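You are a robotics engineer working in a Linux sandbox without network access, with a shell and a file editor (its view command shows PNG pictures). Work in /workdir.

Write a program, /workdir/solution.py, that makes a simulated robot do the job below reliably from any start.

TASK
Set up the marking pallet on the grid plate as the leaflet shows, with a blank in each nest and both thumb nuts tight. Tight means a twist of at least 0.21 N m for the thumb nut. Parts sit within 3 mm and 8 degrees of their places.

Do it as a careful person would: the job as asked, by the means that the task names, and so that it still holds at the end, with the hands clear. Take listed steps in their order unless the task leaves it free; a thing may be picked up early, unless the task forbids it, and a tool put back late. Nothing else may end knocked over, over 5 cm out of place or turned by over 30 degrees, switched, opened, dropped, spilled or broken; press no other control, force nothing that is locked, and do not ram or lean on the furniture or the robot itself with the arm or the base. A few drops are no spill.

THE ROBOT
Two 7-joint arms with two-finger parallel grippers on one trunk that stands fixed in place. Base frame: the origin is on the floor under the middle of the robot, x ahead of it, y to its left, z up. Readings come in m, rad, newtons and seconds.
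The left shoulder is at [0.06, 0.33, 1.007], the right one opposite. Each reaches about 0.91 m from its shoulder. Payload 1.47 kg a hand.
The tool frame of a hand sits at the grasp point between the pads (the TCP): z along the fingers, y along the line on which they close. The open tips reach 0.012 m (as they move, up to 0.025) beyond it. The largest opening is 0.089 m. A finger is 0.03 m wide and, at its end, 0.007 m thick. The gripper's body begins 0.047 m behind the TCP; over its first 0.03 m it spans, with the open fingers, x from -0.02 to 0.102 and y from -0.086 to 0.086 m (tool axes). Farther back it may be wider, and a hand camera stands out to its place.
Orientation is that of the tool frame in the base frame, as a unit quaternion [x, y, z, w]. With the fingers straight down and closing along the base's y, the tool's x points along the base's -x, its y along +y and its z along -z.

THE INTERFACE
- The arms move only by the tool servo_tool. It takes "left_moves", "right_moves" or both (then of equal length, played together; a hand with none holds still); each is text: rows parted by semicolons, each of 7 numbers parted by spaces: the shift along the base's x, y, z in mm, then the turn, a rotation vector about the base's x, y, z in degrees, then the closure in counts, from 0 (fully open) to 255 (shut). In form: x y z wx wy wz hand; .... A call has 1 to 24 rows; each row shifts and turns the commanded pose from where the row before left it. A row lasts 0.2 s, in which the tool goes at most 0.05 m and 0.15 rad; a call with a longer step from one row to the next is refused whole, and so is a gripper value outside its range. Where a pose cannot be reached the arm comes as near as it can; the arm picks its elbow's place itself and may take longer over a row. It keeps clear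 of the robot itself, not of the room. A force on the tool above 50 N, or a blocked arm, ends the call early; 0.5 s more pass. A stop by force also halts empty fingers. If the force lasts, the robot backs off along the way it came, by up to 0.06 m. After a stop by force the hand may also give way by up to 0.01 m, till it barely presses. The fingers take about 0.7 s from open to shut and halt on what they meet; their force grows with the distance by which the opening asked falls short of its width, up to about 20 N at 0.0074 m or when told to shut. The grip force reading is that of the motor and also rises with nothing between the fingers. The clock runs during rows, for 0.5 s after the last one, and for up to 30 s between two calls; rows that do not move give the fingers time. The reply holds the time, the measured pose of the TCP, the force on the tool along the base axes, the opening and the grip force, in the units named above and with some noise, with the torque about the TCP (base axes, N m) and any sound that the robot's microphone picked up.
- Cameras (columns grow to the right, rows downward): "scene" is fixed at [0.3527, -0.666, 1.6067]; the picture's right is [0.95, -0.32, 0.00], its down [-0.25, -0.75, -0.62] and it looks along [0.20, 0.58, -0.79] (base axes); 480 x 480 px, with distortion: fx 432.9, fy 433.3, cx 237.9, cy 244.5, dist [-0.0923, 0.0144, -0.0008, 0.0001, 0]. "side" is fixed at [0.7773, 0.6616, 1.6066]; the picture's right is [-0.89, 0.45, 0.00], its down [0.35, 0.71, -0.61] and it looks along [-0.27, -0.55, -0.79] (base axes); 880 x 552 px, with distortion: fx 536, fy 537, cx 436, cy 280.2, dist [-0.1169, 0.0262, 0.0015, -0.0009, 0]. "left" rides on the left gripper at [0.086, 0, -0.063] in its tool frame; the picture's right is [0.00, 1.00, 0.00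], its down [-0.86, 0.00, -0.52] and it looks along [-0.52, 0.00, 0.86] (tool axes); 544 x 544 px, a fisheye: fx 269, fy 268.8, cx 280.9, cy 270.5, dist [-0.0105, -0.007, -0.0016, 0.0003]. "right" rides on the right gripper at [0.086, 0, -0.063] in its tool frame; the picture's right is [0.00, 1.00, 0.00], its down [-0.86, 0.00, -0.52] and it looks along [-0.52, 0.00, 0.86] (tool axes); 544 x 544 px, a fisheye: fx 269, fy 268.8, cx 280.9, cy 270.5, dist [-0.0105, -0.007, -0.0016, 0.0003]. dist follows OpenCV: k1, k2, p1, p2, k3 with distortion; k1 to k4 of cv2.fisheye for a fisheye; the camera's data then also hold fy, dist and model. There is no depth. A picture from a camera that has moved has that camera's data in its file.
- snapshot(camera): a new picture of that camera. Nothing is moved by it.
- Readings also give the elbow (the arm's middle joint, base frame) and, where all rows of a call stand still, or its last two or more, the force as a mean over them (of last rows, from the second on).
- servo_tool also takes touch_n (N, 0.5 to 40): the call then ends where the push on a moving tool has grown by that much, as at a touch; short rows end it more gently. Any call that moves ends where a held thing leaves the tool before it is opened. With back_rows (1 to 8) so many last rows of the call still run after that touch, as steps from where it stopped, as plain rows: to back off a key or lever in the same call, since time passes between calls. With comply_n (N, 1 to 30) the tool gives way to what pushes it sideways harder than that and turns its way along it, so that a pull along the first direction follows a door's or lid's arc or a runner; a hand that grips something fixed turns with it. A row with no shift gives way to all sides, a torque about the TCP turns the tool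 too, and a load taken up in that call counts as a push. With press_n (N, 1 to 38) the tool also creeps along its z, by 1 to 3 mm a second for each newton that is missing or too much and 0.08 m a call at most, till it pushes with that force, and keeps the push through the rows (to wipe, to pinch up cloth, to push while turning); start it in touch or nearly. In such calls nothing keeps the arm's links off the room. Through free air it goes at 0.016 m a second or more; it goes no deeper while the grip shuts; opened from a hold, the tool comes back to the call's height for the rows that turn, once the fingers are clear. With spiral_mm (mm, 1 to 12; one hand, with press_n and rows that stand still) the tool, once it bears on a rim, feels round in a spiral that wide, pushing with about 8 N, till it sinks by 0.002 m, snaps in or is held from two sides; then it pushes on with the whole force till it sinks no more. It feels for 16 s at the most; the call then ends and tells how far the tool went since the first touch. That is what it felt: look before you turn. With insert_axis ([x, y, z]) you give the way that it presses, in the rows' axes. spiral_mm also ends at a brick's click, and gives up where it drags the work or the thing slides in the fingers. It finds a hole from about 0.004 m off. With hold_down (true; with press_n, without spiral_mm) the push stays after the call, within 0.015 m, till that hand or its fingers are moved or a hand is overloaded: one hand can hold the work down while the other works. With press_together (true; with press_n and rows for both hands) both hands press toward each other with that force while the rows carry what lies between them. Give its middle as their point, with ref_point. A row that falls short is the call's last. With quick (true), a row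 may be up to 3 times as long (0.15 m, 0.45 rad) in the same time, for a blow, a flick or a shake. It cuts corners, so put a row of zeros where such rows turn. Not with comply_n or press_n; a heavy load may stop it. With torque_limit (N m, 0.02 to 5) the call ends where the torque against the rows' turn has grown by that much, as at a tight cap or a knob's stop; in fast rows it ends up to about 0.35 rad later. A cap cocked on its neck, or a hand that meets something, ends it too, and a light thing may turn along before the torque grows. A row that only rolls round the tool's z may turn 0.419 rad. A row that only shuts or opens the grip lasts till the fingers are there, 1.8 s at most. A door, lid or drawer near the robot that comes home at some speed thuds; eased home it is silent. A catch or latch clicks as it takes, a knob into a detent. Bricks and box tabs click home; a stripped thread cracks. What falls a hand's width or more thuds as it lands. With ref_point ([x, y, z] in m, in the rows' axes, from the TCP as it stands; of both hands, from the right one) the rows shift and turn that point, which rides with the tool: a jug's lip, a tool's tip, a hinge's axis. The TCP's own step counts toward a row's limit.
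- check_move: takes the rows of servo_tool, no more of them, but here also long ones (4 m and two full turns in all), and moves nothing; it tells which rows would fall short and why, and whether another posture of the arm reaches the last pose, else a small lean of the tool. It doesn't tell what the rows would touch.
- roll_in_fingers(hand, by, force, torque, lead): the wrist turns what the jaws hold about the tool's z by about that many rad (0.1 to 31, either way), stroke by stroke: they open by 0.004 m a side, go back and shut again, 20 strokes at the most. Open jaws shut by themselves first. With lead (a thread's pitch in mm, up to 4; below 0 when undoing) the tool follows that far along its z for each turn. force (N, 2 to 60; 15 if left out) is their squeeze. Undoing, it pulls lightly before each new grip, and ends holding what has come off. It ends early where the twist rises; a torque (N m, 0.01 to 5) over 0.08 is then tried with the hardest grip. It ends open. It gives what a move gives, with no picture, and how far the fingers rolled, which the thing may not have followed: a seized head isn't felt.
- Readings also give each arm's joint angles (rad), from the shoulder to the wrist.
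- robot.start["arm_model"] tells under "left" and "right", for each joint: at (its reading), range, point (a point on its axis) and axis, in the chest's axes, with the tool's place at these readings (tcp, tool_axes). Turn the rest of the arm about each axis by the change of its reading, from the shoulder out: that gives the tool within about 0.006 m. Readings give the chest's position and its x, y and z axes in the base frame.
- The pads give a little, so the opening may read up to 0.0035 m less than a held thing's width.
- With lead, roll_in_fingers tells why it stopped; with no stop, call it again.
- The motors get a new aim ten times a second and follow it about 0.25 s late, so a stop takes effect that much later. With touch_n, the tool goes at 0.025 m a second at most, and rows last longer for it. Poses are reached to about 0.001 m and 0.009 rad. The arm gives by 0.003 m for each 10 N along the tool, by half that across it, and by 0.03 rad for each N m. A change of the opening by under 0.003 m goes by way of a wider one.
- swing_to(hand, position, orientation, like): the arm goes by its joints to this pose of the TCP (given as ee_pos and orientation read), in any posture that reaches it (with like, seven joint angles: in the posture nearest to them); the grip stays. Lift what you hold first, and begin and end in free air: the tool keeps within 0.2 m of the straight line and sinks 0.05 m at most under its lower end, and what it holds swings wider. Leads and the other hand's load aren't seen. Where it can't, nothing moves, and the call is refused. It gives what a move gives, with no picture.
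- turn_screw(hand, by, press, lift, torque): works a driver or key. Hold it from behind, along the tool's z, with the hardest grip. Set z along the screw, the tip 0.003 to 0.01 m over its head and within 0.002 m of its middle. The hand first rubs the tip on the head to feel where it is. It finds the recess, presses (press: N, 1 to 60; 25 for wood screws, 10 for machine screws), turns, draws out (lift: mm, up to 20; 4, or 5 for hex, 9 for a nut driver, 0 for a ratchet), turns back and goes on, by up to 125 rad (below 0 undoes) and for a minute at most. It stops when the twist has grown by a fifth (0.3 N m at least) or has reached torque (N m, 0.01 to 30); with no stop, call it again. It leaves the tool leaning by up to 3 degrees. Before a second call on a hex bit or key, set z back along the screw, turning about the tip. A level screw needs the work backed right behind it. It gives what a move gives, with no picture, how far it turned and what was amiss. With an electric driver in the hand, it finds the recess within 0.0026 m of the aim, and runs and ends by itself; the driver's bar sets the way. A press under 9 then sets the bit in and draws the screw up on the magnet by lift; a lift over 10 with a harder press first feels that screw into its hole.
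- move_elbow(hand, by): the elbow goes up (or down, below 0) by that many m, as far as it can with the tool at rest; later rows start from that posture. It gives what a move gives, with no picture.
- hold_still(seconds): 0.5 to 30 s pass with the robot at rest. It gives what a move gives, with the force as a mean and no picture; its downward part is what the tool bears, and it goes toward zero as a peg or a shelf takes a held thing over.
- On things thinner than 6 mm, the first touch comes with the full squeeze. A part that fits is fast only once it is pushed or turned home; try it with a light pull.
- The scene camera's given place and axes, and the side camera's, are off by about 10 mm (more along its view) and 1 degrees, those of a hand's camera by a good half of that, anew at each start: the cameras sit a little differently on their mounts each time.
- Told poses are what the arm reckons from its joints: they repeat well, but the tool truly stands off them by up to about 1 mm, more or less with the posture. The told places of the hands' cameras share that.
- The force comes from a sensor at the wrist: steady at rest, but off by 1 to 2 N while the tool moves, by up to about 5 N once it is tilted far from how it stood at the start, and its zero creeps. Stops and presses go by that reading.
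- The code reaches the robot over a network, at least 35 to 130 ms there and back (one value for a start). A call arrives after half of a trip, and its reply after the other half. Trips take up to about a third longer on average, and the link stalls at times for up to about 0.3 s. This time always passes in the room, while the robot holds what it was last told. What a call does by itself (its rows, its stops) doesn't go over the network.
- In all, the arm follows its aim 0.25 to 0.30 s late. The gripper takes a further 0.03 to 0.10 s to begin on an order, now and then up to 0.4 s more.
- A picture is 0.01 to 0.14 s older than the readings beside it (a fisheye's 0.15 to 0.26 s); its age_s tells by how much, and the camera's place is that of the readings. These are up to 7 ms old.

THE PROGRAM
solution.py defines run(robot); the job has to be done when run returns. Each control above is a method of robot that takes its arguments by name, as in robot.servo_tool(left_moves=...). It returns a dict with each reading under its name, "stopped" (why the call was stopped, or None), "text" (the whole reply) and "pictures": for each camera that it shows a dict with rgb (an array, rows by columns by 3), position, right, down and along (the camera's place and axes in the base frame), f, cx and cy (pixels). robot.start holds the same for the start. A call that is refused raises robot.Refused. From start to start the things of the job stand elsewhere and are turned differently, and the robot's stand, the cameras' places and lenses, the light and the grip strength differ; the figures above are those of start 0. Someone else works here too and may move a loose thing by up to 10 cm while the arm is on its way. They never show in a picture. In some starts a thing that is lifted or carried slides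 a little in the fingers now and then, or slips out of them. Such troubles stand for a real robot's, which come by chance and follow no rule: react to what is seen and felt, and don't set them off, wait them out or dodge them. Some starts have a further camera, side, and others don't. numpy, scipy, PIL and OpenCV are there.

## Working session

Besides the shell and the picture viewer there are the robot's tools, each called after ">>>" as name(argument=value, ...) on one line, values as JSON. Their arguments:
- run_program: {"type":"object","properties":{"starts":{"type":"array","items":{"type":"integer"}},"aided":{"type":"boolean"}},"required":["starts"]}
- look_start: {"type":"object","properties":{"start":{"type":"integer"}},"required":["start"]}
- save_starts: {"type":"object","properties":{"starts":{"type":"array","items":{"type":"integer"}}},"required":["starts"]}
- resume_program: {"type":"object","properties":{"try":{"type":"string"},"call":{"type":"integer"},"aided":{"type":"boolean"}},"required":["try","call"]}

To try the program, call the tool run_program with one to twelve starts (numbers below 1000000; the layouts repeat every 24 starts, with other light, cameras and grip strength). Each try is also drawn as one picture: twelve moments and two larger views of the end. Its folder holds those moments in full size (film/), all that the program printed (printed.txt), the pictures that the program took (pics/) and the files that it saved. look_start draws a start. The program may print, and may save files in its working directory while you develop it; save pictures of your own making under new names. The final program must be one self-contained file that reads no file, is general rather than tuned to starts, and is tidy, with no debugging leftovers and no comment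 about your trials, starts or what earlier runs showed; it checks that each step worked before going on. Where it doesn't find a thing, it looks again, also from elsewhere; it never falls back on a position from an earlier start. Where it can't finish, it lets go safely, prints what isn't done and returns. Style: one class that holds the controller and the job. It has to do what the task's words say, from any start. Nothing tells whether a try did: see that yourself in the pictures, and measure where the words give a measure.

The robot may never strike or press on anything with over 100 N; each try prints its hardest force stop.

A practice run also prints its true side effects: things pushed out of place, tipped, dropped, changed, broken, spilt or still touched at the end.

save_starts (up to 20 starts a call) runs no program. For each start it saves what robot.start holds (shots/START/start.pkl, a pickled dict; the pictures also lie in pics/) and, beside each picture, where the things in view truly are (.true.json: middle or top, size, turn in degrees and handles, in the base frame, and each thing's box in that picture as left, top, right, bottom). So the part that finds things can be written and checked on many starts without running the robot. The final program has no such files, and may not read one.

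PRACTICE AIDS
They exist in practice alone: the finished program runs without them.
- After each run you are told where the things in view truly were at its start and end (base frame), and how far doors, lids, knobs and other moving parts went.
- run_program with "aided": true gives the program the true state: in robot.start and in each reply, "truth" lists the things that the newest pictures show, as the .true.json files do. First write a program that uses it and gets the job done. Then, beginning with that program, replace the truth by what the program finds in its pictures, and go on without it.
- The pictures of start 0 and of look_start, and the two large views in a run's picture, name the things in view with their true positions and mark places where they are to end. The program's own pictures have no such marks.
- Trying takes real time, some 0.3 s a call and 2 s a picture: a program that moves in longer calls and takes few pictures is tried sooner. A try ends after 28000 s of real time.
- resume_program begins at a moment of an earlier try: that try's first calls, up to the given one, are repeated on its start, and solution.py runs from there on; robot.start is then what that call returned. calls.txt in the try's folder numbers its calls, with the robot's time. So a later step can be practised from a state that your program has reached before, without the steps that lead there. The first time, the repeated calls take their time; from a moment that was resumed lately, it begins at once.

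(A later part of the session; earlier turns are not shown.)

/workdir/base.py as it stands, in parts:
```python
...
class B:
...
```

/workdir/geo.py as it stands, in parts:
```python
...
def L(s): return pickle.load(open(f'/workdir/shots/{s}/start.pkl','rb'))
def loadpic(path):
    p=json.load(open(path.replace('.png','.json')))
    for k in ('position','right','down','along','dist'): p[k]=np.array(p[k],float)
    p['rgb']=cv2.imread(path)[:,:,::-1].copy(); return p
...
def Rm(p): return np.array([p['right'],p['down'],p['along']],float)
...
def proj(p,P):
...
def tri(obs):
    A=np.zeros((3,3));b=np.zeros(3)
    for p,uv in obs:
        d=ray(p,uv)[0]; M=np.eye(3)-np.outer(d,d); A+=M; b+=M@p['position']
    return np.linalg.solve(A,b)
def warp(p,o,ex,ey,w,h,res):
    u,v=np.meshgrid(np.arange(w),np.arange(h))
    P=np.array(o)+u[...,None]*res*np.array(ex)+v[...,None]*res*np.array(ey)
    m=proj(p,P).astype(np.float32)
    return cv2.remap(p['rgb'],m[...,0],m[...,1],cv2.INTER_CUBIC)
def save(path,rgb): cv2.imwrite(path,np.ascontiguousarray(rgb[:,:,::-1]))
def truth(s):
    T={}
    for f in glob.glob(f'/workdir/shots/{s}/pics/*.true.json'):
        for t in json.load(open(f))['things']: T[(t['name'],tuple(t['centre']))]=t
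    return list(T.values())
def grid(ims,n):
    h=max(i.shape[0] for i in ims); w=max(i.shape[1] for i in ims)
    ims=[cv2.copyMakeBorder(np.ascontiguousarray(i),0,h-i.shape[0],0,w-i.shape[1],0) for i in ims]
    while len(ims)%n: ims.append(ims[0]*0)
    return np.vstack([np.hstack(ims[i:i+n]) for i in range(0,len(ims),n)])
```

```bash
cd /workdir; python3 - <<'E'
from geo import *
for s in (0,24,48,1,25,19,1003):
    d=L(s)
    print(s,list(d['pictures']),d['left_ee_pos'],np.round(d['pictures']['scene']['position'],2),[(t['name'][:6],t['centre'][:2],t['yaw']) for t in sorted(truth(s),key=lambda t:(t['name'],t['centre']))][:7])
E
cat > cal0.py <<'E'
from geo import *
from scipy.optimize import least_squares
from scipy.spatial.transform import Rotation as Rot
fs=[f'runs/004_start3/pics/{n}_right.png' for n in ('012','014','017','019','036')]
pics=[loadpic(f) for f in fs]
ij=np.array([(i,j) for i in range(-5,6) for j in (-1,0,1) if not(j==0 and abs(i)==5)])
def holes(x,y,a,z,px,py):
    c,s=np.cos(a),np.sin(a); u=ij[:,0]*px; v=ij[:,1]*py
    return np.c_[x+c*u-s*v,y+s*u+c*v,0*u+z]
def corr(p,e):
    q=dict(p); R=Rm(p); q['position']=p['position']+R.T@e[:3]
    R2=Rot.from_rotvec(e[3:6]).as_matrix().T@R; q['right'],q['down'],q['along']=R2; return q
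def blobs(p,z):
    res=0.0005; o=np.array([0.524-0.2,0.05-0.2,z])
    im=warp(p,o,[1,0,0],[0,1,0],800,800,res).astype(np.float32).mean(2)
    bg=cv2.medianBlur(im.astype(np.uint8),61).astype(np.float32)
    m=(im<0.55*bg).astype(np.uint8); n,lab,st,cen=cv2.connectedComponentsWithStats(m)
    out=[]
    for k in range(1,n):
        if 200<st[k,4]<520 and abs(st[k,2]-st[k,3])<6 and st[k,4]>0.68*st[k,2]*st[k,3]: out.append([*(o[:2]+cen[k]*res),z,2*np.sqrt(st[k,4]/np.pi)*res])
    return np.array(out)
x=np.array([0.524,0.05,np.radians(116),0.756,0.025,0.0375,0,0,0,0,0,0])
for it in range(3):
    obs=[]
    for p in pics:
        q=corr(p,x[6:]); B=blobs(q,x[3]); H=holes(*x[:6])
        if not len(B): continue
        D=np.linalg.norm(B[:,None,:2]-H[None,:,:2],axis=2); k=D.argmin(1); ok=D.min(1)<(0.012 if it==0 else 0.003)
        obs.append((p,k[ok],proj(q,B[ok,:3]))); print(ok.sum(),np.median(B[ok,3]),end='; ')
    def f(x): 
        H=holes(*x[:6]); return np.concatenate([(proj(corr(p,x[6:]),H[k])-uv).ravel() for p,k,uv in obs])
    r=least_squares(f,x,loss='soft_l1',f_scale=0.5,x_scale=0.001); x=r.x
    print('\n',np.round(x[:6],5),np.degrees(x[2]),np.round(x[6:9]*1000,2),np.round(np.degrees(x[9:]),2),'rms',np.sqrt(np.mean(r.fun**2)))
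print(np.round(np.sqrt(np.diag(np.linalg.inv(r.jac.T@r.jac)))*0.3*1000,3))
H=holes(*x[:6])
for p,k,uv in obs:
    g=lambda e:(proj(corr(corr(p,x[6:]),e),H[k])-uv).ravel()
    r=least_squares(g,np.zeros(6),x_scale=0.001,loss='soft_l1',f_scale=0.3); print(len(k),np.sqrt(np.mean(g(np.zeros(6))**2)).round(2),np.sqrt(np.mean(r.fun**2)).round(2),np.round(r.x[:3]*1000,2),np.round(np.degrees(r.x[3:]),2))
np.save('cal3.npy',x)
E
python3 cal0.py
```

```text
0 ['scene', 'right', 'left', 'side'] [0.4297, 0.1703, 1.0524] [ 0.35 -0.67  1.61] [('camera', [0.686, -0.152], -34.0), ('camera', [0.858, -0.309], -111.0), ('cylind', [0.58, 0.379], 55.0), ('gland ', [0.588, 0.31], 91.0), ('grid p', [0.698, 0.04], -90.0), ('hexago', [0.752, 0.239], -92.0), ('locati', [0.64, -0.231], -162.0)]
24 ['scene', 'right', 'left', 'side'] [0.3717, 0.1237, 1.0689] [0.28 0.79 1.41] [('camera', [0.686, -0.152], -34.0), ('camera', [0.858, -0.309], -111.0), ('cylind', [0.58, 0.379], 55.0), ('gland ', [0.588, 0.31], 91.0), ('grid p', [0.698, 0.04], -90.0), ('hexago', [0.752, 0.239], -92.0), ('locati', [0.64, -0.231], -162.0)]
48 ['scene', 'right', 'left', 'side'] [0.4396, 0.1453, 1.0144] [ 0.81 -0.75  1.51] [('camera', [0.686, -0.152], -34.0), ('camera', [0.858, -0.309], -111.0), ('cylind', [0.58, 0.379], 55.0), ('gland ', [0.588, 0.31], 91.0), ('grid p', [0.698, 0.04], -90.0), ('hexago', [0.752, 0.239], -92.0), ('locati', [0.64, -0.231], -162.0)]
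1 ['scene', 'right', 'left', 'side'] [0.4517, 0.2168, 1.0831] [0.2  0.84 1.47] [('camera', [0.495, -0.276], 45.0), ('camera', [0.708, -0.161], -36.0), ('cylind', [0.635, 0.441], 48.0), ('gland ', [0.559, 0.45], -46.0), ('grid p', [0.612, 0.112], 85.0), ('hexago', [0.609, 0.353], 66.0), ('locati', [0.434, -0.209], 69.0)]
25 ['scene', 'right', 'left', 'side'] [0.414, 0.2064, 1.0919] [ 0.1  -0.89  1.57] [('camera', [0.494, -0.276], 45.0), ('camera', [0.707, -0.162], -36.0), ('cylind', [0.635, 0.441], 48.0), ('gland ', [0.559, 0.45], -46.0), ('grid p', [0.612, 0.112], 85.0), ('hexago', [0.609, 0.352], 66.0), ('locati', [0.434, -0.209], 69.0)]
19 ['scene', 'right', 'left', 'side'] [0.431, 0.1689, 1.0596] [0.28 0.87 1.41] [('camera', [0.557, -0.244], -164.0), ('camera', [0.768, -0.092], -84.0), ('cylind', [0.471, 0.208], 89.0), ('gland ', [0.581, 0.475], 60.0), ('grid p', [0.512, 0.063], 10.0), ('hexago', [0.568, 0.259], 69.0), ('locati', [0.409, -0.334], 175.0)]
1003 ['scene', 'right', 'left', 'side'] [0.4295, 0.1719, 1.0461] [0.35 0.82 1.51] [('camera', [0.557, -0.244], -164.0), ('camera', [0.768, -0.092], -84.0), ('cylind', [0.471, 0.208], 89.0), ('gland ', [0.581, 0.475], 60.0), ('grid p', [0.512, 0.063], 10.0), ('hexago', [0.568, 0.259], 69.0), ('locati', [0.409, -0.334], 175.0)]
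27 0.010372499290437251; 29 0.010060941497019325; 30 0.0102023199705802; 27 0.010249012754438885; 9 0.009772050238058399; 
 [0.52449 0.04888 2.023   0.76128 0.02497 0.03999] 115.90952333573573 [-3.65 -0.85  1.3 ] [-0.12  0.05 -0.83] rms 0.29788136752094885
31 0.009901487006738307; 29 0.009772050238058399; 30 0.00982078894558317; 29 0.009755749892701913; 25 0.008703892974511015; 
 [0.52449 0.04889 2.02282 0.76137 0.02497 0.03997] 115.89911881306885 [-3.46 -0.59  1.31] [-0.06 -0.01 -0.83] rms 0.2930616767144702
31 0.00991754782346883; 29 0.009755749892701913; 30 0.009804569629897316; 29 0.009755749892701913; 25 0.0086488625410045; 
 [0.5245  0.04891 2.02284 0.76137 0.02497 0.03997] 115.90027084469094 [-3.47 -0.57  1.31] [-0.06 -0.   -0.82] rms 0.29594134050647114
[0.06  0.078 0.572 0.157 0.017 0.038 0.157 0.153 0.161 0.65  0.709 0.496]
31 0.3 0.08 [0.02 0.29 0.5 ] [ 0.1  -0.05  0.02]
29 0.31 0.06 [ 0.63  0.62 -0.09] [ 0.16 -0.06  0.01]
30 0.3 0.06 [ 0.25  0.06 -0.19] [ 0.1  -0.04  0.01]
29 0.34 0.08 [-0.13  0.24 -0.69] [ 0.03  0.03 -0.01]
25 0.19 0.05 [0.02 0.61 0.73] [ 0.08 -0.05 -0.07]
```

```bash
cd /workdir
python3 - <<'E'
from geo import *
from scipy.spatial.transform import Rotation as Rot
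P=[];W=[];A=[]
for s in range(24):
    d=L(s)
    for h in('left','right'):
        p=d['pictures'][h]; m=d['arm_model'][h]
        R=np.array(m['tool_axes']).T; Rq=Rot.from_quat(d[h+'_orientation']).as_matrix()
        P.append(Rq.T@(p['position']-np.array(d[h+'_ee_pos']))); W.append(Rm(p)@Rq)
        pt=np.array(m['point']); A.append([np.linalg.norm(pt[3]-pt[1]),np.linalg.norm(pt[4]-pt[3]),np.linalg.norm(pt[6]-pt[5]),np.linalg.norm(m['tcp']-pt[6]),(pt[5]-m['tcp'])@R[:,2]])
print(np.mean(P,0),np.std(P,0));print(np.mean(W,0),np.std(W,0).max()); print(np.mean(A,0))
# needed tilt per thing
def dist(sh,p,yaw,t):
    x0=np.array([np.cos(yaw),np.sin(yaw),0]); z=np.array([0,0,-1])*np.cos(t)+x0*np.sin(t)
    c=p-0.247*z-sh; a=c@z; r=np.linalg.norm(c-a*z); return np.hypot(a,r-0.076)
SH={'L':np.array([.06,.33,1.007]),'R':np.array([.06,-.33,1.007])}
def need(p,yaws=None):
    o={}
    for k,sh in SH.items():
        ys=[np.arctan2(*(p-sh)[1::-1])] if yaws is None else yaws
        o[k]=min([t for t in range(0,70) for y in ys if dist(sh,p,y,np.radians(t))<0.640]+[99])
    return o
for s in range(24):
    out=[]
    for t in truth(s):
        p=np.array(t['centre']);n=t['name'];y=np.radians(t['yaw'])
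        if n=='grid plate':
            u=np.array([np.cos(y),np.sin(y),0])
            out.append('STUDS '+str([min(need(p+u*k*0.125+[0,0,0.03]).values()) for k in(-1,1)])); continue
        ys=[y+np.pi/2,y-np.pi/2] if ('nest' in n or 'spool' in n) else [y,y+np.pi] if 'mask' in n else [y+np.pi/2+k*np.pi/3 for k in range(6)] if 'gland' in n else None
        m=min(need(p,ys).values())
        if m>8: out.append(f'{n.split()[0][:4]}{n.split()[1][:3]}:{m}')
    print(s,' '.join(out))
E
```

```text
[ 8.62402876e-02  3.55889506e-05 -6.31819342e-02] [0.00089973 0.00088393 0.00024436]
[[ 5.00055279e-05  1.00000128e+00 -4.36427383e-06]
 [-8.56079988e-01  5.91149846e-05 -5.16830837e-01]
 [-5.16830333e-01  2.97209234e-05  8.56083820e-01]] 0.0011109255402345925
[ 0.29765611  0.35116245  0.12322678  0.14979813 -0.24680046]
0 STUDS [0, 0] locapin:29 cametar:22
1 STUDS [0, 0] oblones:33
2 STUDS [0, 0] locapin:13 locapin:16
3 STUDS [0, 0]
4 STUDS [0, 0]
5 STUDS [0, 0] rounnes:99
6 STUDS [0, 0]
7 STUDS [0, 0] rounnes:99
8 STUDS [0, 0] hexanes:99
9 STUDS [0, 0] locapin:13 locapin:13
10 STUDS [0, 0] locapin:9 rounnes:9 oblones:99
11 STUDS [0, 0] locapin:26 locapin:99 cylicap:26 hexanes:29
12 STUDS [0, 0]
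13 STUDS [0, 0] hexanes:24
14 STUDS [0, 0]
15 STUDS [0, 0] cametar:39
16 STUDS [0, 0] oblones:17
17 STUDS [0, 0] hexanes:15
18 STUDS [0, 0] hexanes:13
19 STUDS [0, 0]
20 STUDS [0, 0] hexanes:11
21 STUDS [0, 0]
22 STUDS [0, 11] cametar:33
23 STUDS [0, 0] locapin:23 locapin:13 oblones:17
```

```bash
cd /workdir; mkdir -p src; cat > src/rec.py <<'E'


class Recorder:
    def __init__(self, robot):
        import pickle, time
        self.robot, self.start, self.Refused = robot, robot.start, robot.Refused
        self.f = open('log.pkl', 'wb'); self.pickle = pickle; self.t0 = time.time()
        self.put('start', {}, robot.start)
    def put(self, name, kw, r):
        import time
        r = dict(r); r['pictures'] = {k: {a: (cv2.imencode('.png', b)[1] if a == 'rgb' else b) for a, b in p.items()} for k, p in r.get('pictures', {}).items()}
        self.pickle.dump((name, kw, r, time.time() - self.t0), self.f); self.f.flush()
    def __getattr__(self, name):
        def f(**kw):
            r = getattr(self.robot, name)(**kw); self.put(name, kw, r); return r
        return f
E
cat >> geo.py <<'E'
def readlog(d):
    out=[]
    with open(d+'/log.pkl','rb') as f:
        while True:
            try: n,kw,r,t=pickle.load(f)
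            except Exception: break
            for p in r['pictures'].values(): p['rgb']=cv2.imdecode(p['rgb'],-1)
            out.append((n,kw,r,t))
    return out
E
cat > src/m0.py <<'E'
import numpy as np, cv2
from scipy.spatial.transform import Rotation
HANDS=('left','right'); SIDE={'left':1,'right':-1}
def axes(yaw,tilt):
    o=np.array([np.cos(yaw),np.sin(yaw),0.]); d=np.array([0,0,-1.])
    x=o*np.cos(tilt)-d*np.sin(tilt); z=d*np.cos(tilt)+o*np.sin(tilt)
    return np.column_stack([x,np.cross(z,x),z])
class M:
    def __init__(s,robot):
        s.robot=robot; s.now=robot.start; s.g={h:0 for h in HANDS}; s.yaw={h:-SIDE[h]*np.pi for h in HANDS}
    def pose(s,h):
        return np.array(s.now[h+'_ee_pos']),Rotation.from_quat(s.now[h+'_orientation']).as_matrix()
    def go(s,h,p,yaw,tilt,g=None,still=2,step=0.04,**kw):
        p0,R0=s.pose(h); p=np.array(p,float)
        if g is not None: s.g[h]=g
        y0=np.arctan2(-R0[0,1],R0[1,1])+np.pi; y0+=2*np.pi*np.round((s.yaw[h]-y0)/2/np.pi); t0=np.arctan2(R0[2,0],-R0[2,2])
        n=int(np.ceil(max(np.linalg.norm(p-p0)/step,np.hypot(yaw-y0,tilt-t0)/0.135,1)))
        rows=[];Rp=R0
        for k in range(1,n+1):
            R=axes(y0+(yaw-y0)*k/n,t0+(tilt-t0)*k/n)
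            rows.append([*(p-p0)/n*1000,*Rotation.from_matrix(R@Rp.T).as_rotvec(degrees=True),s.g[h]]); Rp=R
        rows+=[[0]*6+[s.g[h]]]*still
        for i in range(0,len(rows),24):
            s.now=s.robot.servo_tool(**{h+'_moves':'; '.join(' '.join(f'{x:.3f}' for x in r[:6])+f' {int(r[6])}' for r in rows[i:i+24])},**kw)
            if s.now['stopped']: break
        s.yaw[h]=yaw
        e=np.linalg.norm(s.pose(h)[0]-p)
        if e>0.003 or s.now['stopped']: print('SHORT',h,p,np.degrees([yaw,tilt]),s.pose(h)[0],s.extra())
        return s.now
    def extra(s): return [x for x in s.now['text'].split('\n') if not x.startswith(('left_','right_','chest','time'))]
    def snap(s,h): return s.robot.snapshot(camera=h)
E
cat src/m0.py src/rec.py > solution.py; cat >> solution.py <<'E'
def run(robot):
    import time; t=time.time()
    robot=Recorder(robot); m=M(robot); rad=np.radians
    for h in HANDS: m.go(h,[0.40,SIDE[h]*0.48,0.98],-SIDE[h]*np.pi,0,g=255)
    for h,ys in (('right',(-0.36,-0.12)),('left',(0.44,0.16))):
        for y in ys:
            m.go(h,[0.43,y,0.91],-SIDE[h]*np.pi,0); m.snap(h)
        m.go(h,[0.50,ys[1],0.91],0,rad(15)); m.snap(h)
        m.go(h,[0.64,ys[1],0.89],0,rad(45)); m.snap(h)
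        m.go(h,[0.64,ys[0],0.89],0,rad(45)); m.snap(h)
        m.go(h,[0.50,ys[0],0.91],0,rad(15)); m.snap(h)
        m.go(h,[0.36,SIDE[h]*0.52,1.0],0,0)
    robot.snapshot(camera='scene')
    print('real',time.time()-t)
E
```

```text
(no output)
```

>>> run_program(starts=[3,11])

```text
start 3: the program ran to its end; ended at 46 s after 31 calls; force stops 0; side effects: none; picture: runs/006_start3/film.png
truly, at the start (base frame, m): grid plate middle [0.524, 0.05, 0.771], turned 116.0 degrees; locating pin middle [0.459, -0.208, 0.755], turned 26.0 degrees; locating pin middle [0.297, -0.132, 0.755], turned 36.0 degrees; locating pin middle [0.274, -0.204, 0.755], turned -158.0 degrees; locating pin middle [0.641, -0.149, 0.755], turned 10.0 degrees; locating pin middle [0.432, -0.254, 0.755], turned -134.0 degrees; locating pin middle [0.293, -0.017, 0.755], turned -54.0 degrees; camera target middle [0.513, -0.275, 0.753], turned -26.0 degrees; camera target middle [0.278, -0.059, 0.753], turned -49.0 degrees; round nest middle [0.588, 0.359, 0.747], turned 58.0 degrees; cylinder cap middle [0.304, 0.393, 0.75], turned -68.0 degrees; oblong nest middle [0.493, 0.502, 0.747], turned 113.0 degrees; spool cover middle [0.719, 0.389, 0.75], turned -156.0 degrees; hexagon nest middle [0.387, 0.471, 0.747], turned 9.0 degrees; gland blank middle [0.477, 0.368, 0.75], turned 152.0 degrees; marking mask middle [0.351, 0.053, 0.749], turned -93.0 degrees
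truly, at the end (base frame, m): grid plate middle [0.524, 0.05, 0.771], turned 116.0 degrees; locating pin middle [0.459, -0.208, 0.755], turned 26.0 degrees; locating pin middle [0.297, -0.132, 0.755], turned 36.0 degrees; locating pin middle [0.274, -0.204, 0.755], turned -158.0 degrees; locating pin middle [0.641, -0.149, 0.755], turned 10.0 degrees; locating pin middle [0.432, -0.254, 0.755], turned -134.0 degrees; locating pin middle [0.293, -0.017, 0.755], turned -54.0 degrees; camera target middle [0.513, -0.275, 0.753], turned -26.0 degrees; camera target middle [0.278, -0.059, 0.753], turned -49.0 degrees; round nest middle [0.588, 0.359, 0.747], turned 58.0 degrees; cylinder cap middle [0.304, 0.393, 0.75], turned -68.0 degrees; oblong nest middle [0.493, 0.502, 0.747], turned 113.0 degrees; spool cover middle [0.719, 0.389, 0.75], turned -156.0 degrees; hexagon nest middle [0.387, 0.471, 0.747], turned 9.0 degrees; gland blank middle [0.477, 0.368, 0.75], turned 152.0 degrees; marking mask middle [0.351, 0.053, 0.749], turned -93.0 degrees
real 72.42369365692139

start 11: the program ran to its end; ended at 46 s after 31 calls; force stops 0; side effects: none; picture: runs/006_start11/film.png
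truly, at the start (base frame, m): grid plate middle [0.672, 0.127, 0.771], turned -89.0 degrees; locating pin middle [0.55, -0.37, 0.755], turned -95.0 degrees; locating pin middle [0.814, 0.032, 0.755], turned -125.0 degrees; locating pin middle [0.916, -0.176, 0.755], turned 99.0 degrees; locating pin middle [0.657, -0.345, 0.755], turned 55.0 degrees; locating pin middle [0.561, -0.033, 0.755], turned 24.0 degrees; locating pin middle [0.734, -0.294, 0.755], turned -99.0 degrees; camera target middle [0.696, -0.132, 0.753], turned 178.0 degrees; camera target middle [0.607, -0.362, 0.753], turned 137.0 degrees; round nest middle [0.508, 0.373, 0.747], turned -161.0 degrees; cylinder cap middle [0.872, 0.368, 0.75], turned 51.0 degrees; oblong nest middle [0.693, 0.487, 0.747], turned -106.0 degrees; spool cover middle [0.593, 0.448, 0.75], turned -4.0 degrees; hexagon nest middle [0.85, 0.473, 0.747], turned -47.0 degrees; gland blank middle [0.742, 0.362, 0.75], turned 35.0 degrees; marking mask middle [0.546, 0.15, 0.749], turned -88.0 degrees
truly, at the end (base frame, m): grid plate middle [0.672, 0.127, 0.771], turned -89.0 degrees; locating pin middle [0.55, -0.37, 0.755], turned -95.0 degrees; locating pin middle [0.814, 0.032, 0.755], turned -125.0 degrees; locating pin middle [0.916, -0.176, 0.755], turned 99.0 degrees; locating pin middle [0.657, -0.345, 0.755], turned 55.0 degrees; locating pin middle [0.561, -0.033, 0.755], turned 24.0 degrees; locating pin middle [0.734, -0.294, 0.755], turned -99.0 degrees; camera target middle [0.696, -0.132, 0.753], turned 178.0 degrees; camera target middle [0.607, -0.362, 0.753], turned 137.0 degrees; round nest middle [0.508, 0.373, 0.747], turned -161.0 degrees; cylinder cap middle [0.872, 0.368, 0.75], turned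 51.0 degrees; oblong nest middle [0.693, 0.487, 0.747], turned -106.0 degrees; spool cover middle [0.593, 0.448, 0.75], turned -4.0 degrees; hexagon nest middle [0.85, 0.473, 0.747], turned -47.0 degrees; gland blank middle [0.742, 0.362, 0.75], turned 35.0 degrees; marking mask middle [0.546, 0.15, 0.749], turned -88.0 degrees
real 72.92046904563904
```

```bash
cd /workdir; python3 - <<'E'
from geo import *
d=sorted(glob.glob('runs/*_start11'))[-1]
lg=readlog(d); print([round(x[3],1) for x in lg])
ims=[r['pictures'][kw['camera']]['rgb'] for n,kw,r,t in lg if n=='snapshot']
save('v/a.png',cv2.resize(grid(ims,5),None,fx=0.7,fy=0.7,interpolation=cv2.INTER_AREA))
E
```

```text
[0.1, 3.2, 6.4, 9.5, 11.2, 14.2, 15.9, 22.3, 24.0, 25.8, 28.0, 29.5, 32.1, 34.2, 36.5, 38.2, 40.7, 42.5, 45.3, 48.4, 50.0, 55.9, 57.5, 59.0, 61.0, 62.5, 64.7, 66.5, 68.5, 70.0, 71.8, 72.9]
```

View /workdir/v/a.png

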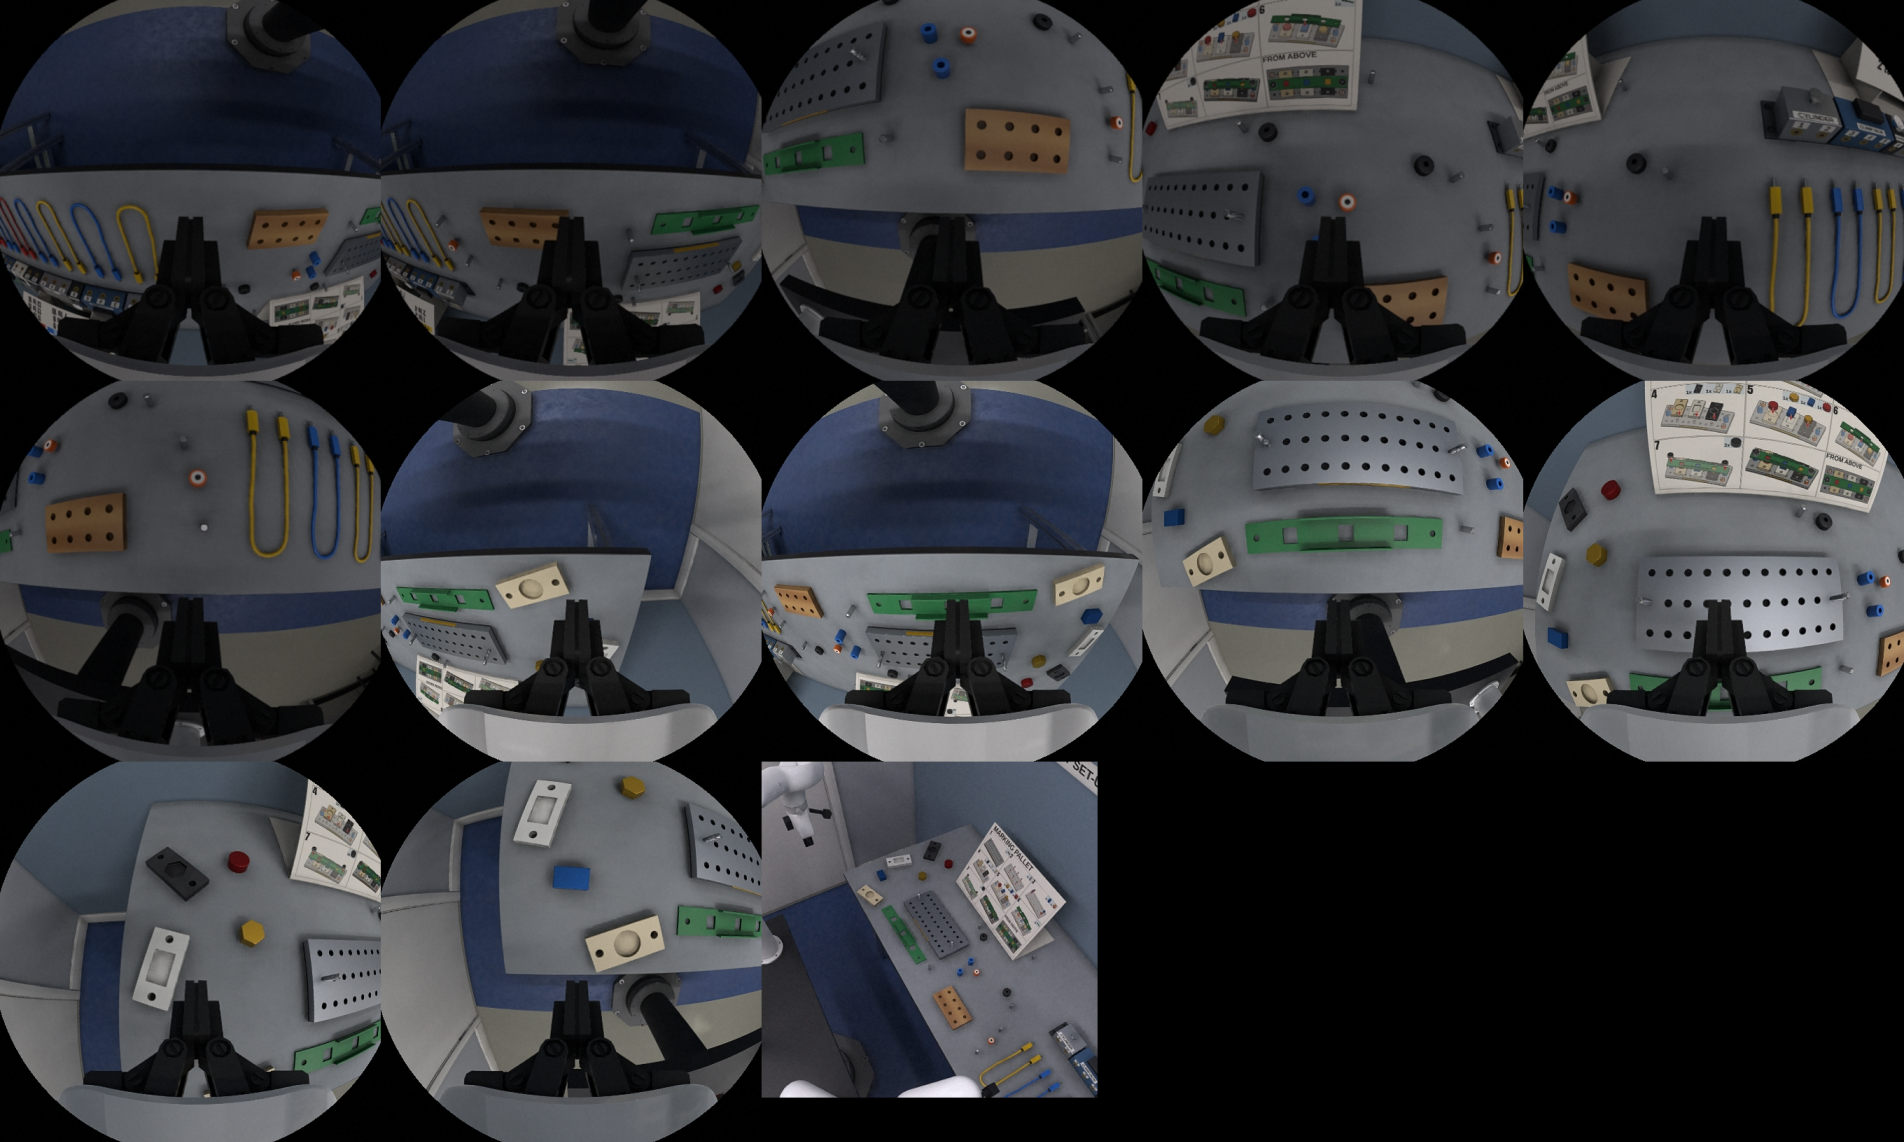

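```bash
cd /workdir; cat >> geo.py <<'E'
from scipy.spatial.transform import Rotation as Rot
def corr(p,e):
    q=dict(p); R=Rm(p); q['position']=p['position']+R.T@e[:3]
    R2=Rot.from_rotvec(e[3:6]).as_matrix().T@R; q['right'],q['down'],q['along']=R2; return q
def elev(p,xy,half=0.025,z0=0.732,z1=0.81,res=0.0002):
    """picture rectified on the upright plane through xy that faces the camera; ticks every 5 mm"""
    d=np.array([*(np.array(xy)-p['position'][:2]),0]); d/=np.linalg.norm(d); r=np.array([d[1],-d[0],0])
    im=warp(p,np.array([*xy,z1])-r*half,r,[0,0,-1],int(2*half/res),int((z1-z0)/res),res)
    im=np.clip(im*(150/np.median(im)),0,255).astype(np.uint8)
    for z in np.arange(0.74,z1,0.005):
        v=int((z1-z)/res); im[v,:12 if round(z*1000)%10 else 25]=(255,255,0)
    for u in np.arange(0,2*half,0.005): im[-12:,int(u/res)]=(255,255,0)
    return im
E
python3 - <<'E'
from geo import *
x=np.load('cal3.npy')
P={n:corr(loadpic(f'runs/004_start3/pics/{n}_right.png'),x[6:]) for n in ('012','014','017','019','022','024','026','029','036')}
f=lambda u,v:(543-u,543-v)
sp=tri([(P['022'],f(682-544,779-544)),(P['012'],f(456,302)),(P['019'],f(421,1031-544))]); print('spacer top',sp)
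sp2=tri([(P['022'],f(930-544,767-544)),(P['029'],f(770-544,1221-1088)),(P['026'],f(221,1314-1088))]); print('spacer2 top',sp2)
nu=tri([(P['022'],f(743-544,723-544)),(P['012'],f(449,234)),(P['024'],f(1288-1088,764-544))]); print('nut top',nu)
c,s=np.cos(x[2]),np.sin(x[2]); stud=x[:2]-0.125*np.array([c,s])
ims=[elev(P['024'],(0.432,-0.254)),elev(P['024'],(0.513,-0.275)),elev(P['026'],(0.513,-0.275)),elev(P['026'],sp2[:2]),elev(P['024'],nu[:2]),elev(P['024'],stud),elev(P['019'],stud),
 elev(P['019'],sp[:2]),elev(P['036'],(0.278,-0.059)),elev(P['036'],(0.293,-0.017)),elev(P['012'],stud),elev(P['017'],stud)]
save('v/a.png',grid(ims,6))
E
```

```text
spacer top [ 0.53506486 -0.15820765  0.76355485]
spacer2 top [ 0.55216631 -0.35376721  0.76576724]
nut top [ 0.6139066  -0.19272569  0.75291308]
```

View /workdir/v/a.png

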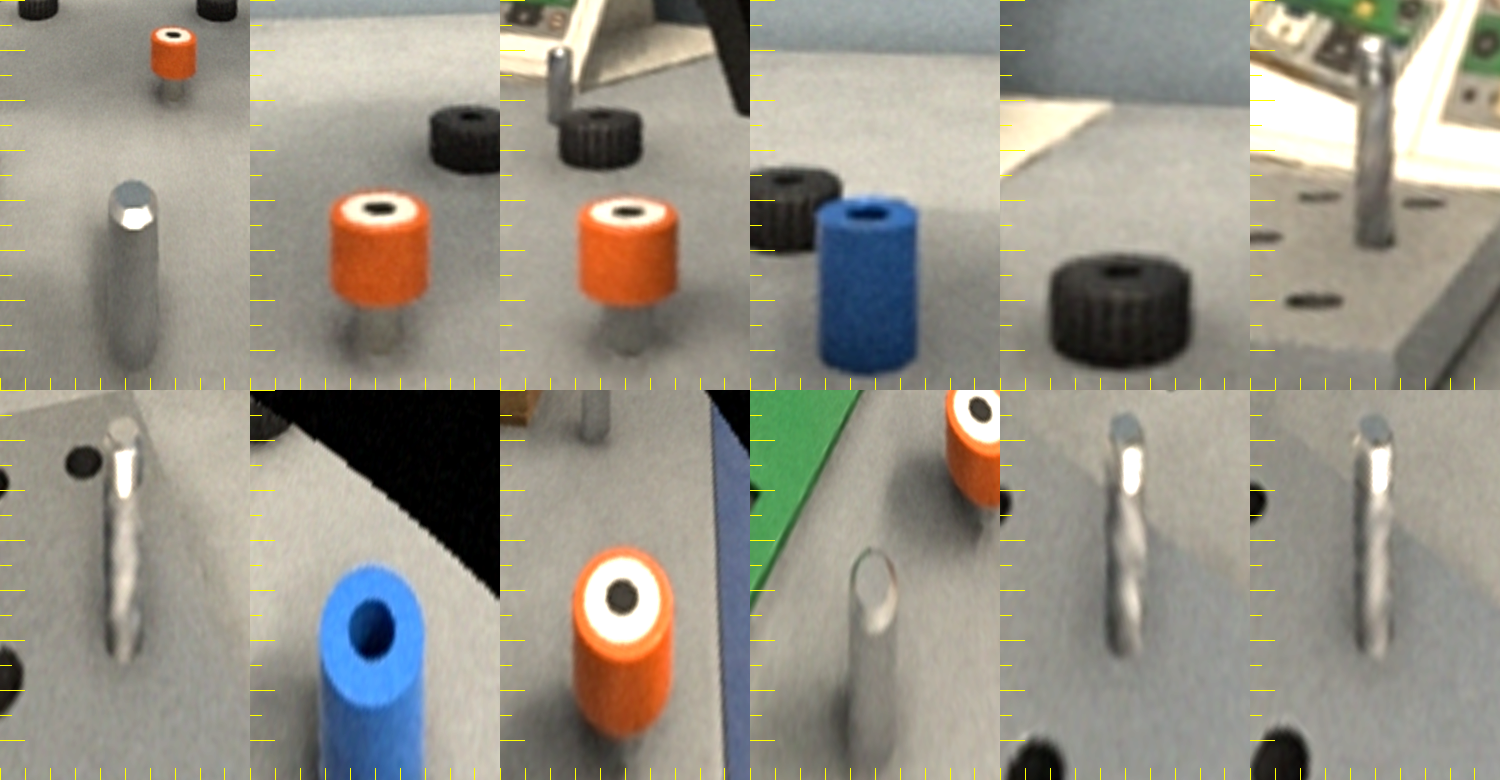

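```bash
cd /workdir; python3 - <<'E'
from geo import *
np.set_printoptions(suppress=True,precision=2,linewidth=160)
C=np.array([[0,1,0],[-0.85608,0,-0.51683],[-0.51683,0,0.85608]])
for d in ('runs/006_start3','runs/006_start11'):
  for n,kw,r,t in readlog(d):
    for h,p in r['pictures'].items():
        if h not in('left','right'): continue
        if h+'_ee_pos' not in r: r=dict(last)
        R=Rm(p).T@C; Rq=Rot.from_quat(r[h+'_orientation']).as_matrix()
        print(h,n,R.T@(p['position']-np.array(r[h+'_ee_pos']))*1000,Rot.from_matrix(R.T@Rq).as_rotvec(degrees=True),r[h+'_joint angles'])
    if 'left_ee_pos' in r: last=r
print(readlog(d)[4][2]['text'][:200])
E
```

```text
right start [ 86.64  -0.64 -63.38] [-0.05 -0.06  0.01] [1.417, -0.501, -0.86, 2.164, -0.384, 1.337, -2.428]
left start [ 87.01   1.35 -62.86] [ 0.05 -0.06  0.13] [1.581, -0.506, -1.168, 2.11, -0.483, 1.276, -2.529]
right snapshot [ 86.75  -0.85 -63.76] [-0.02  0.01  0.05] [1.248, -0.761, -1.183, 2.424, -0.757, 1.192, -2.611]
right snapshot [ 86.73  -0.8  -63.3 ] [ 0.06 -0.05  0.04] [1.918, -0.354, -1.332, 2.281, -0.417, 0.99, -2.302]
right snapshot [ 85.83   0.94 -63.58] [-0.02  0.04  0.07] [1.457, -0.024, -0.974, 2.304, -0.234, 0.632, 0.658]
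right snapshot [ 86.11   0.95 -63.64] [-0.06  0.09  0.08] [1.253, 0.511, -0.906, 2.231, -0.065, -0.127, 0.628]
right snapshot [ 86.04   1.26 -63.57] [-0.04 -0.02  0.01] [0.133, 0.284, -0.346, 2.346, -0.684, -0.332, 0.583]
right snapshot [ 85.24   0.77 -63.79] [-0.01  0.04  0.05] [-2.08, 0.4, 2.016, 2.466, -0.569, 0.658, 0.34]
left snapshot [ 87.17   1.41 -63.02] [0.03 0.1  0.07] [1.159, -0.857, -1.251, 2.361, -0.848, 1.271, -2.758]
left snapshot [ 87.09   1.25 -62.85] [ 0.07 -0.02  0.03] [1.792, -0.508, -1.267, 2.337, -0.565, 1.044, -2.267]
left snapshot [ 85.43  -1.3  -63.08] [-0.02  0.03 -0.02] [1.215, -0.094, -0.813, 2.365, -0.288, 0.62, 0.616]
left snapshot [ 85.08  -1.33 -63.85] [-0.12  0.02  0.01] [1.15, 0.454, -0.908, 2.281, -0.29, -0.183, 0.742]
left snapshot [ 85.72  -1.4  -63.92] [-0.1   0.07 -0.02] [-0.169, 0.353, -0.284, 2.171, -1.246, -0.391, 0.969]
left snapshot [ 85.23  -1.27 -63.49] [-0.    0.13 -0.01] [0.375, 0.372, -0.864, 1.859, -2.62, -0.852, 2.412]
right start [ 86.88   0.53 -63.67] [0.01 0.11 0.02] [1.426, -0.469, -0.852, 2.105, -0.354, 1.372, -2.436]
left start [ 84.99   1.05 -63.09] [-0.01  0.08 -0.02] [0.674, -0.33, -0.262, 2.103, -0.086, 1.358, -2.698]
right snapshot [ 87.18   0.57 -63.48] [-0.01  0.11 -0.04] [1.239, -0.766, -1.178, 2.428, -0.759, 1.189, -2.611]
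right snapshot [ 86.99   0.4  -63.42] [ 0.01  0.13 -0.05] [1.923, -0.353, -1.337, 2.278, -0.414, 0.993, -2.304]
right snapshot [ 85.54  -0.32 -63.44] [ 0.01 -0.12  0.01] [1.482, -0.019, -1.002, 2.304, -0.23, 0.627, 0.651]
right snapshot [ 85.45  -0.66 -63.8 ] [-0.01 -0.12  0.02] [1.244, 0.504, -0.895, 2.229, -0.051, -0.122, 0.609]
right snapshot [ 85.75  -0.51 -63.88] [-0.03 -0.06 -0.04] [0.11, 0.278, -0.319, 2.349, -0.67, -0.323, 0.565]
right snapshot [ 85.22  -0.46 -63.35] [ 0.   -0.04 -0.08] [-2.091, 0.393, 2.025, 2.471, -0.567, 0.651, 0.339]
left snapshot [ 84.72   0.94 -63.13] [ 0.02  0.08 -0.05] [1.037, -0.644, -1.206, 2.389, -0.674, 1.119, -2.896]
left snapshot [ 84.81   1.17 -63.03] [-0.02  0.09  0.05] [1.513, -0.271, -1.045, 2.353, -0.288, 0.948, -2.487]
left snapshot [ 87.62  -0.89 -62.52] [-0.05  0.03  0.01] [1.091, -0.087, -0.689, 2.368, -0.267, 0.613, 0.595]
left snapshot [ 86.97  -1.04 -62.1 ] [-0.   -0.07  0.  ] [1.157, 0.461, -0.948, 2.26, -0.485, -0.173, 0.923]
left snapshot [ 87.25  -1.05 -62.11] [-0.06 -0.01 -0.04] [0.012, 0.393, -0.497, 2.131, -1.328, -0.463, 1.105]
left snapshot [ 87.37  -0.93 -62.77] [ 0.04 -0.09  0.05] [0.508, 0.452, -1.072, 1.874, -2.468, -0.901, 2.276]
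taken
```

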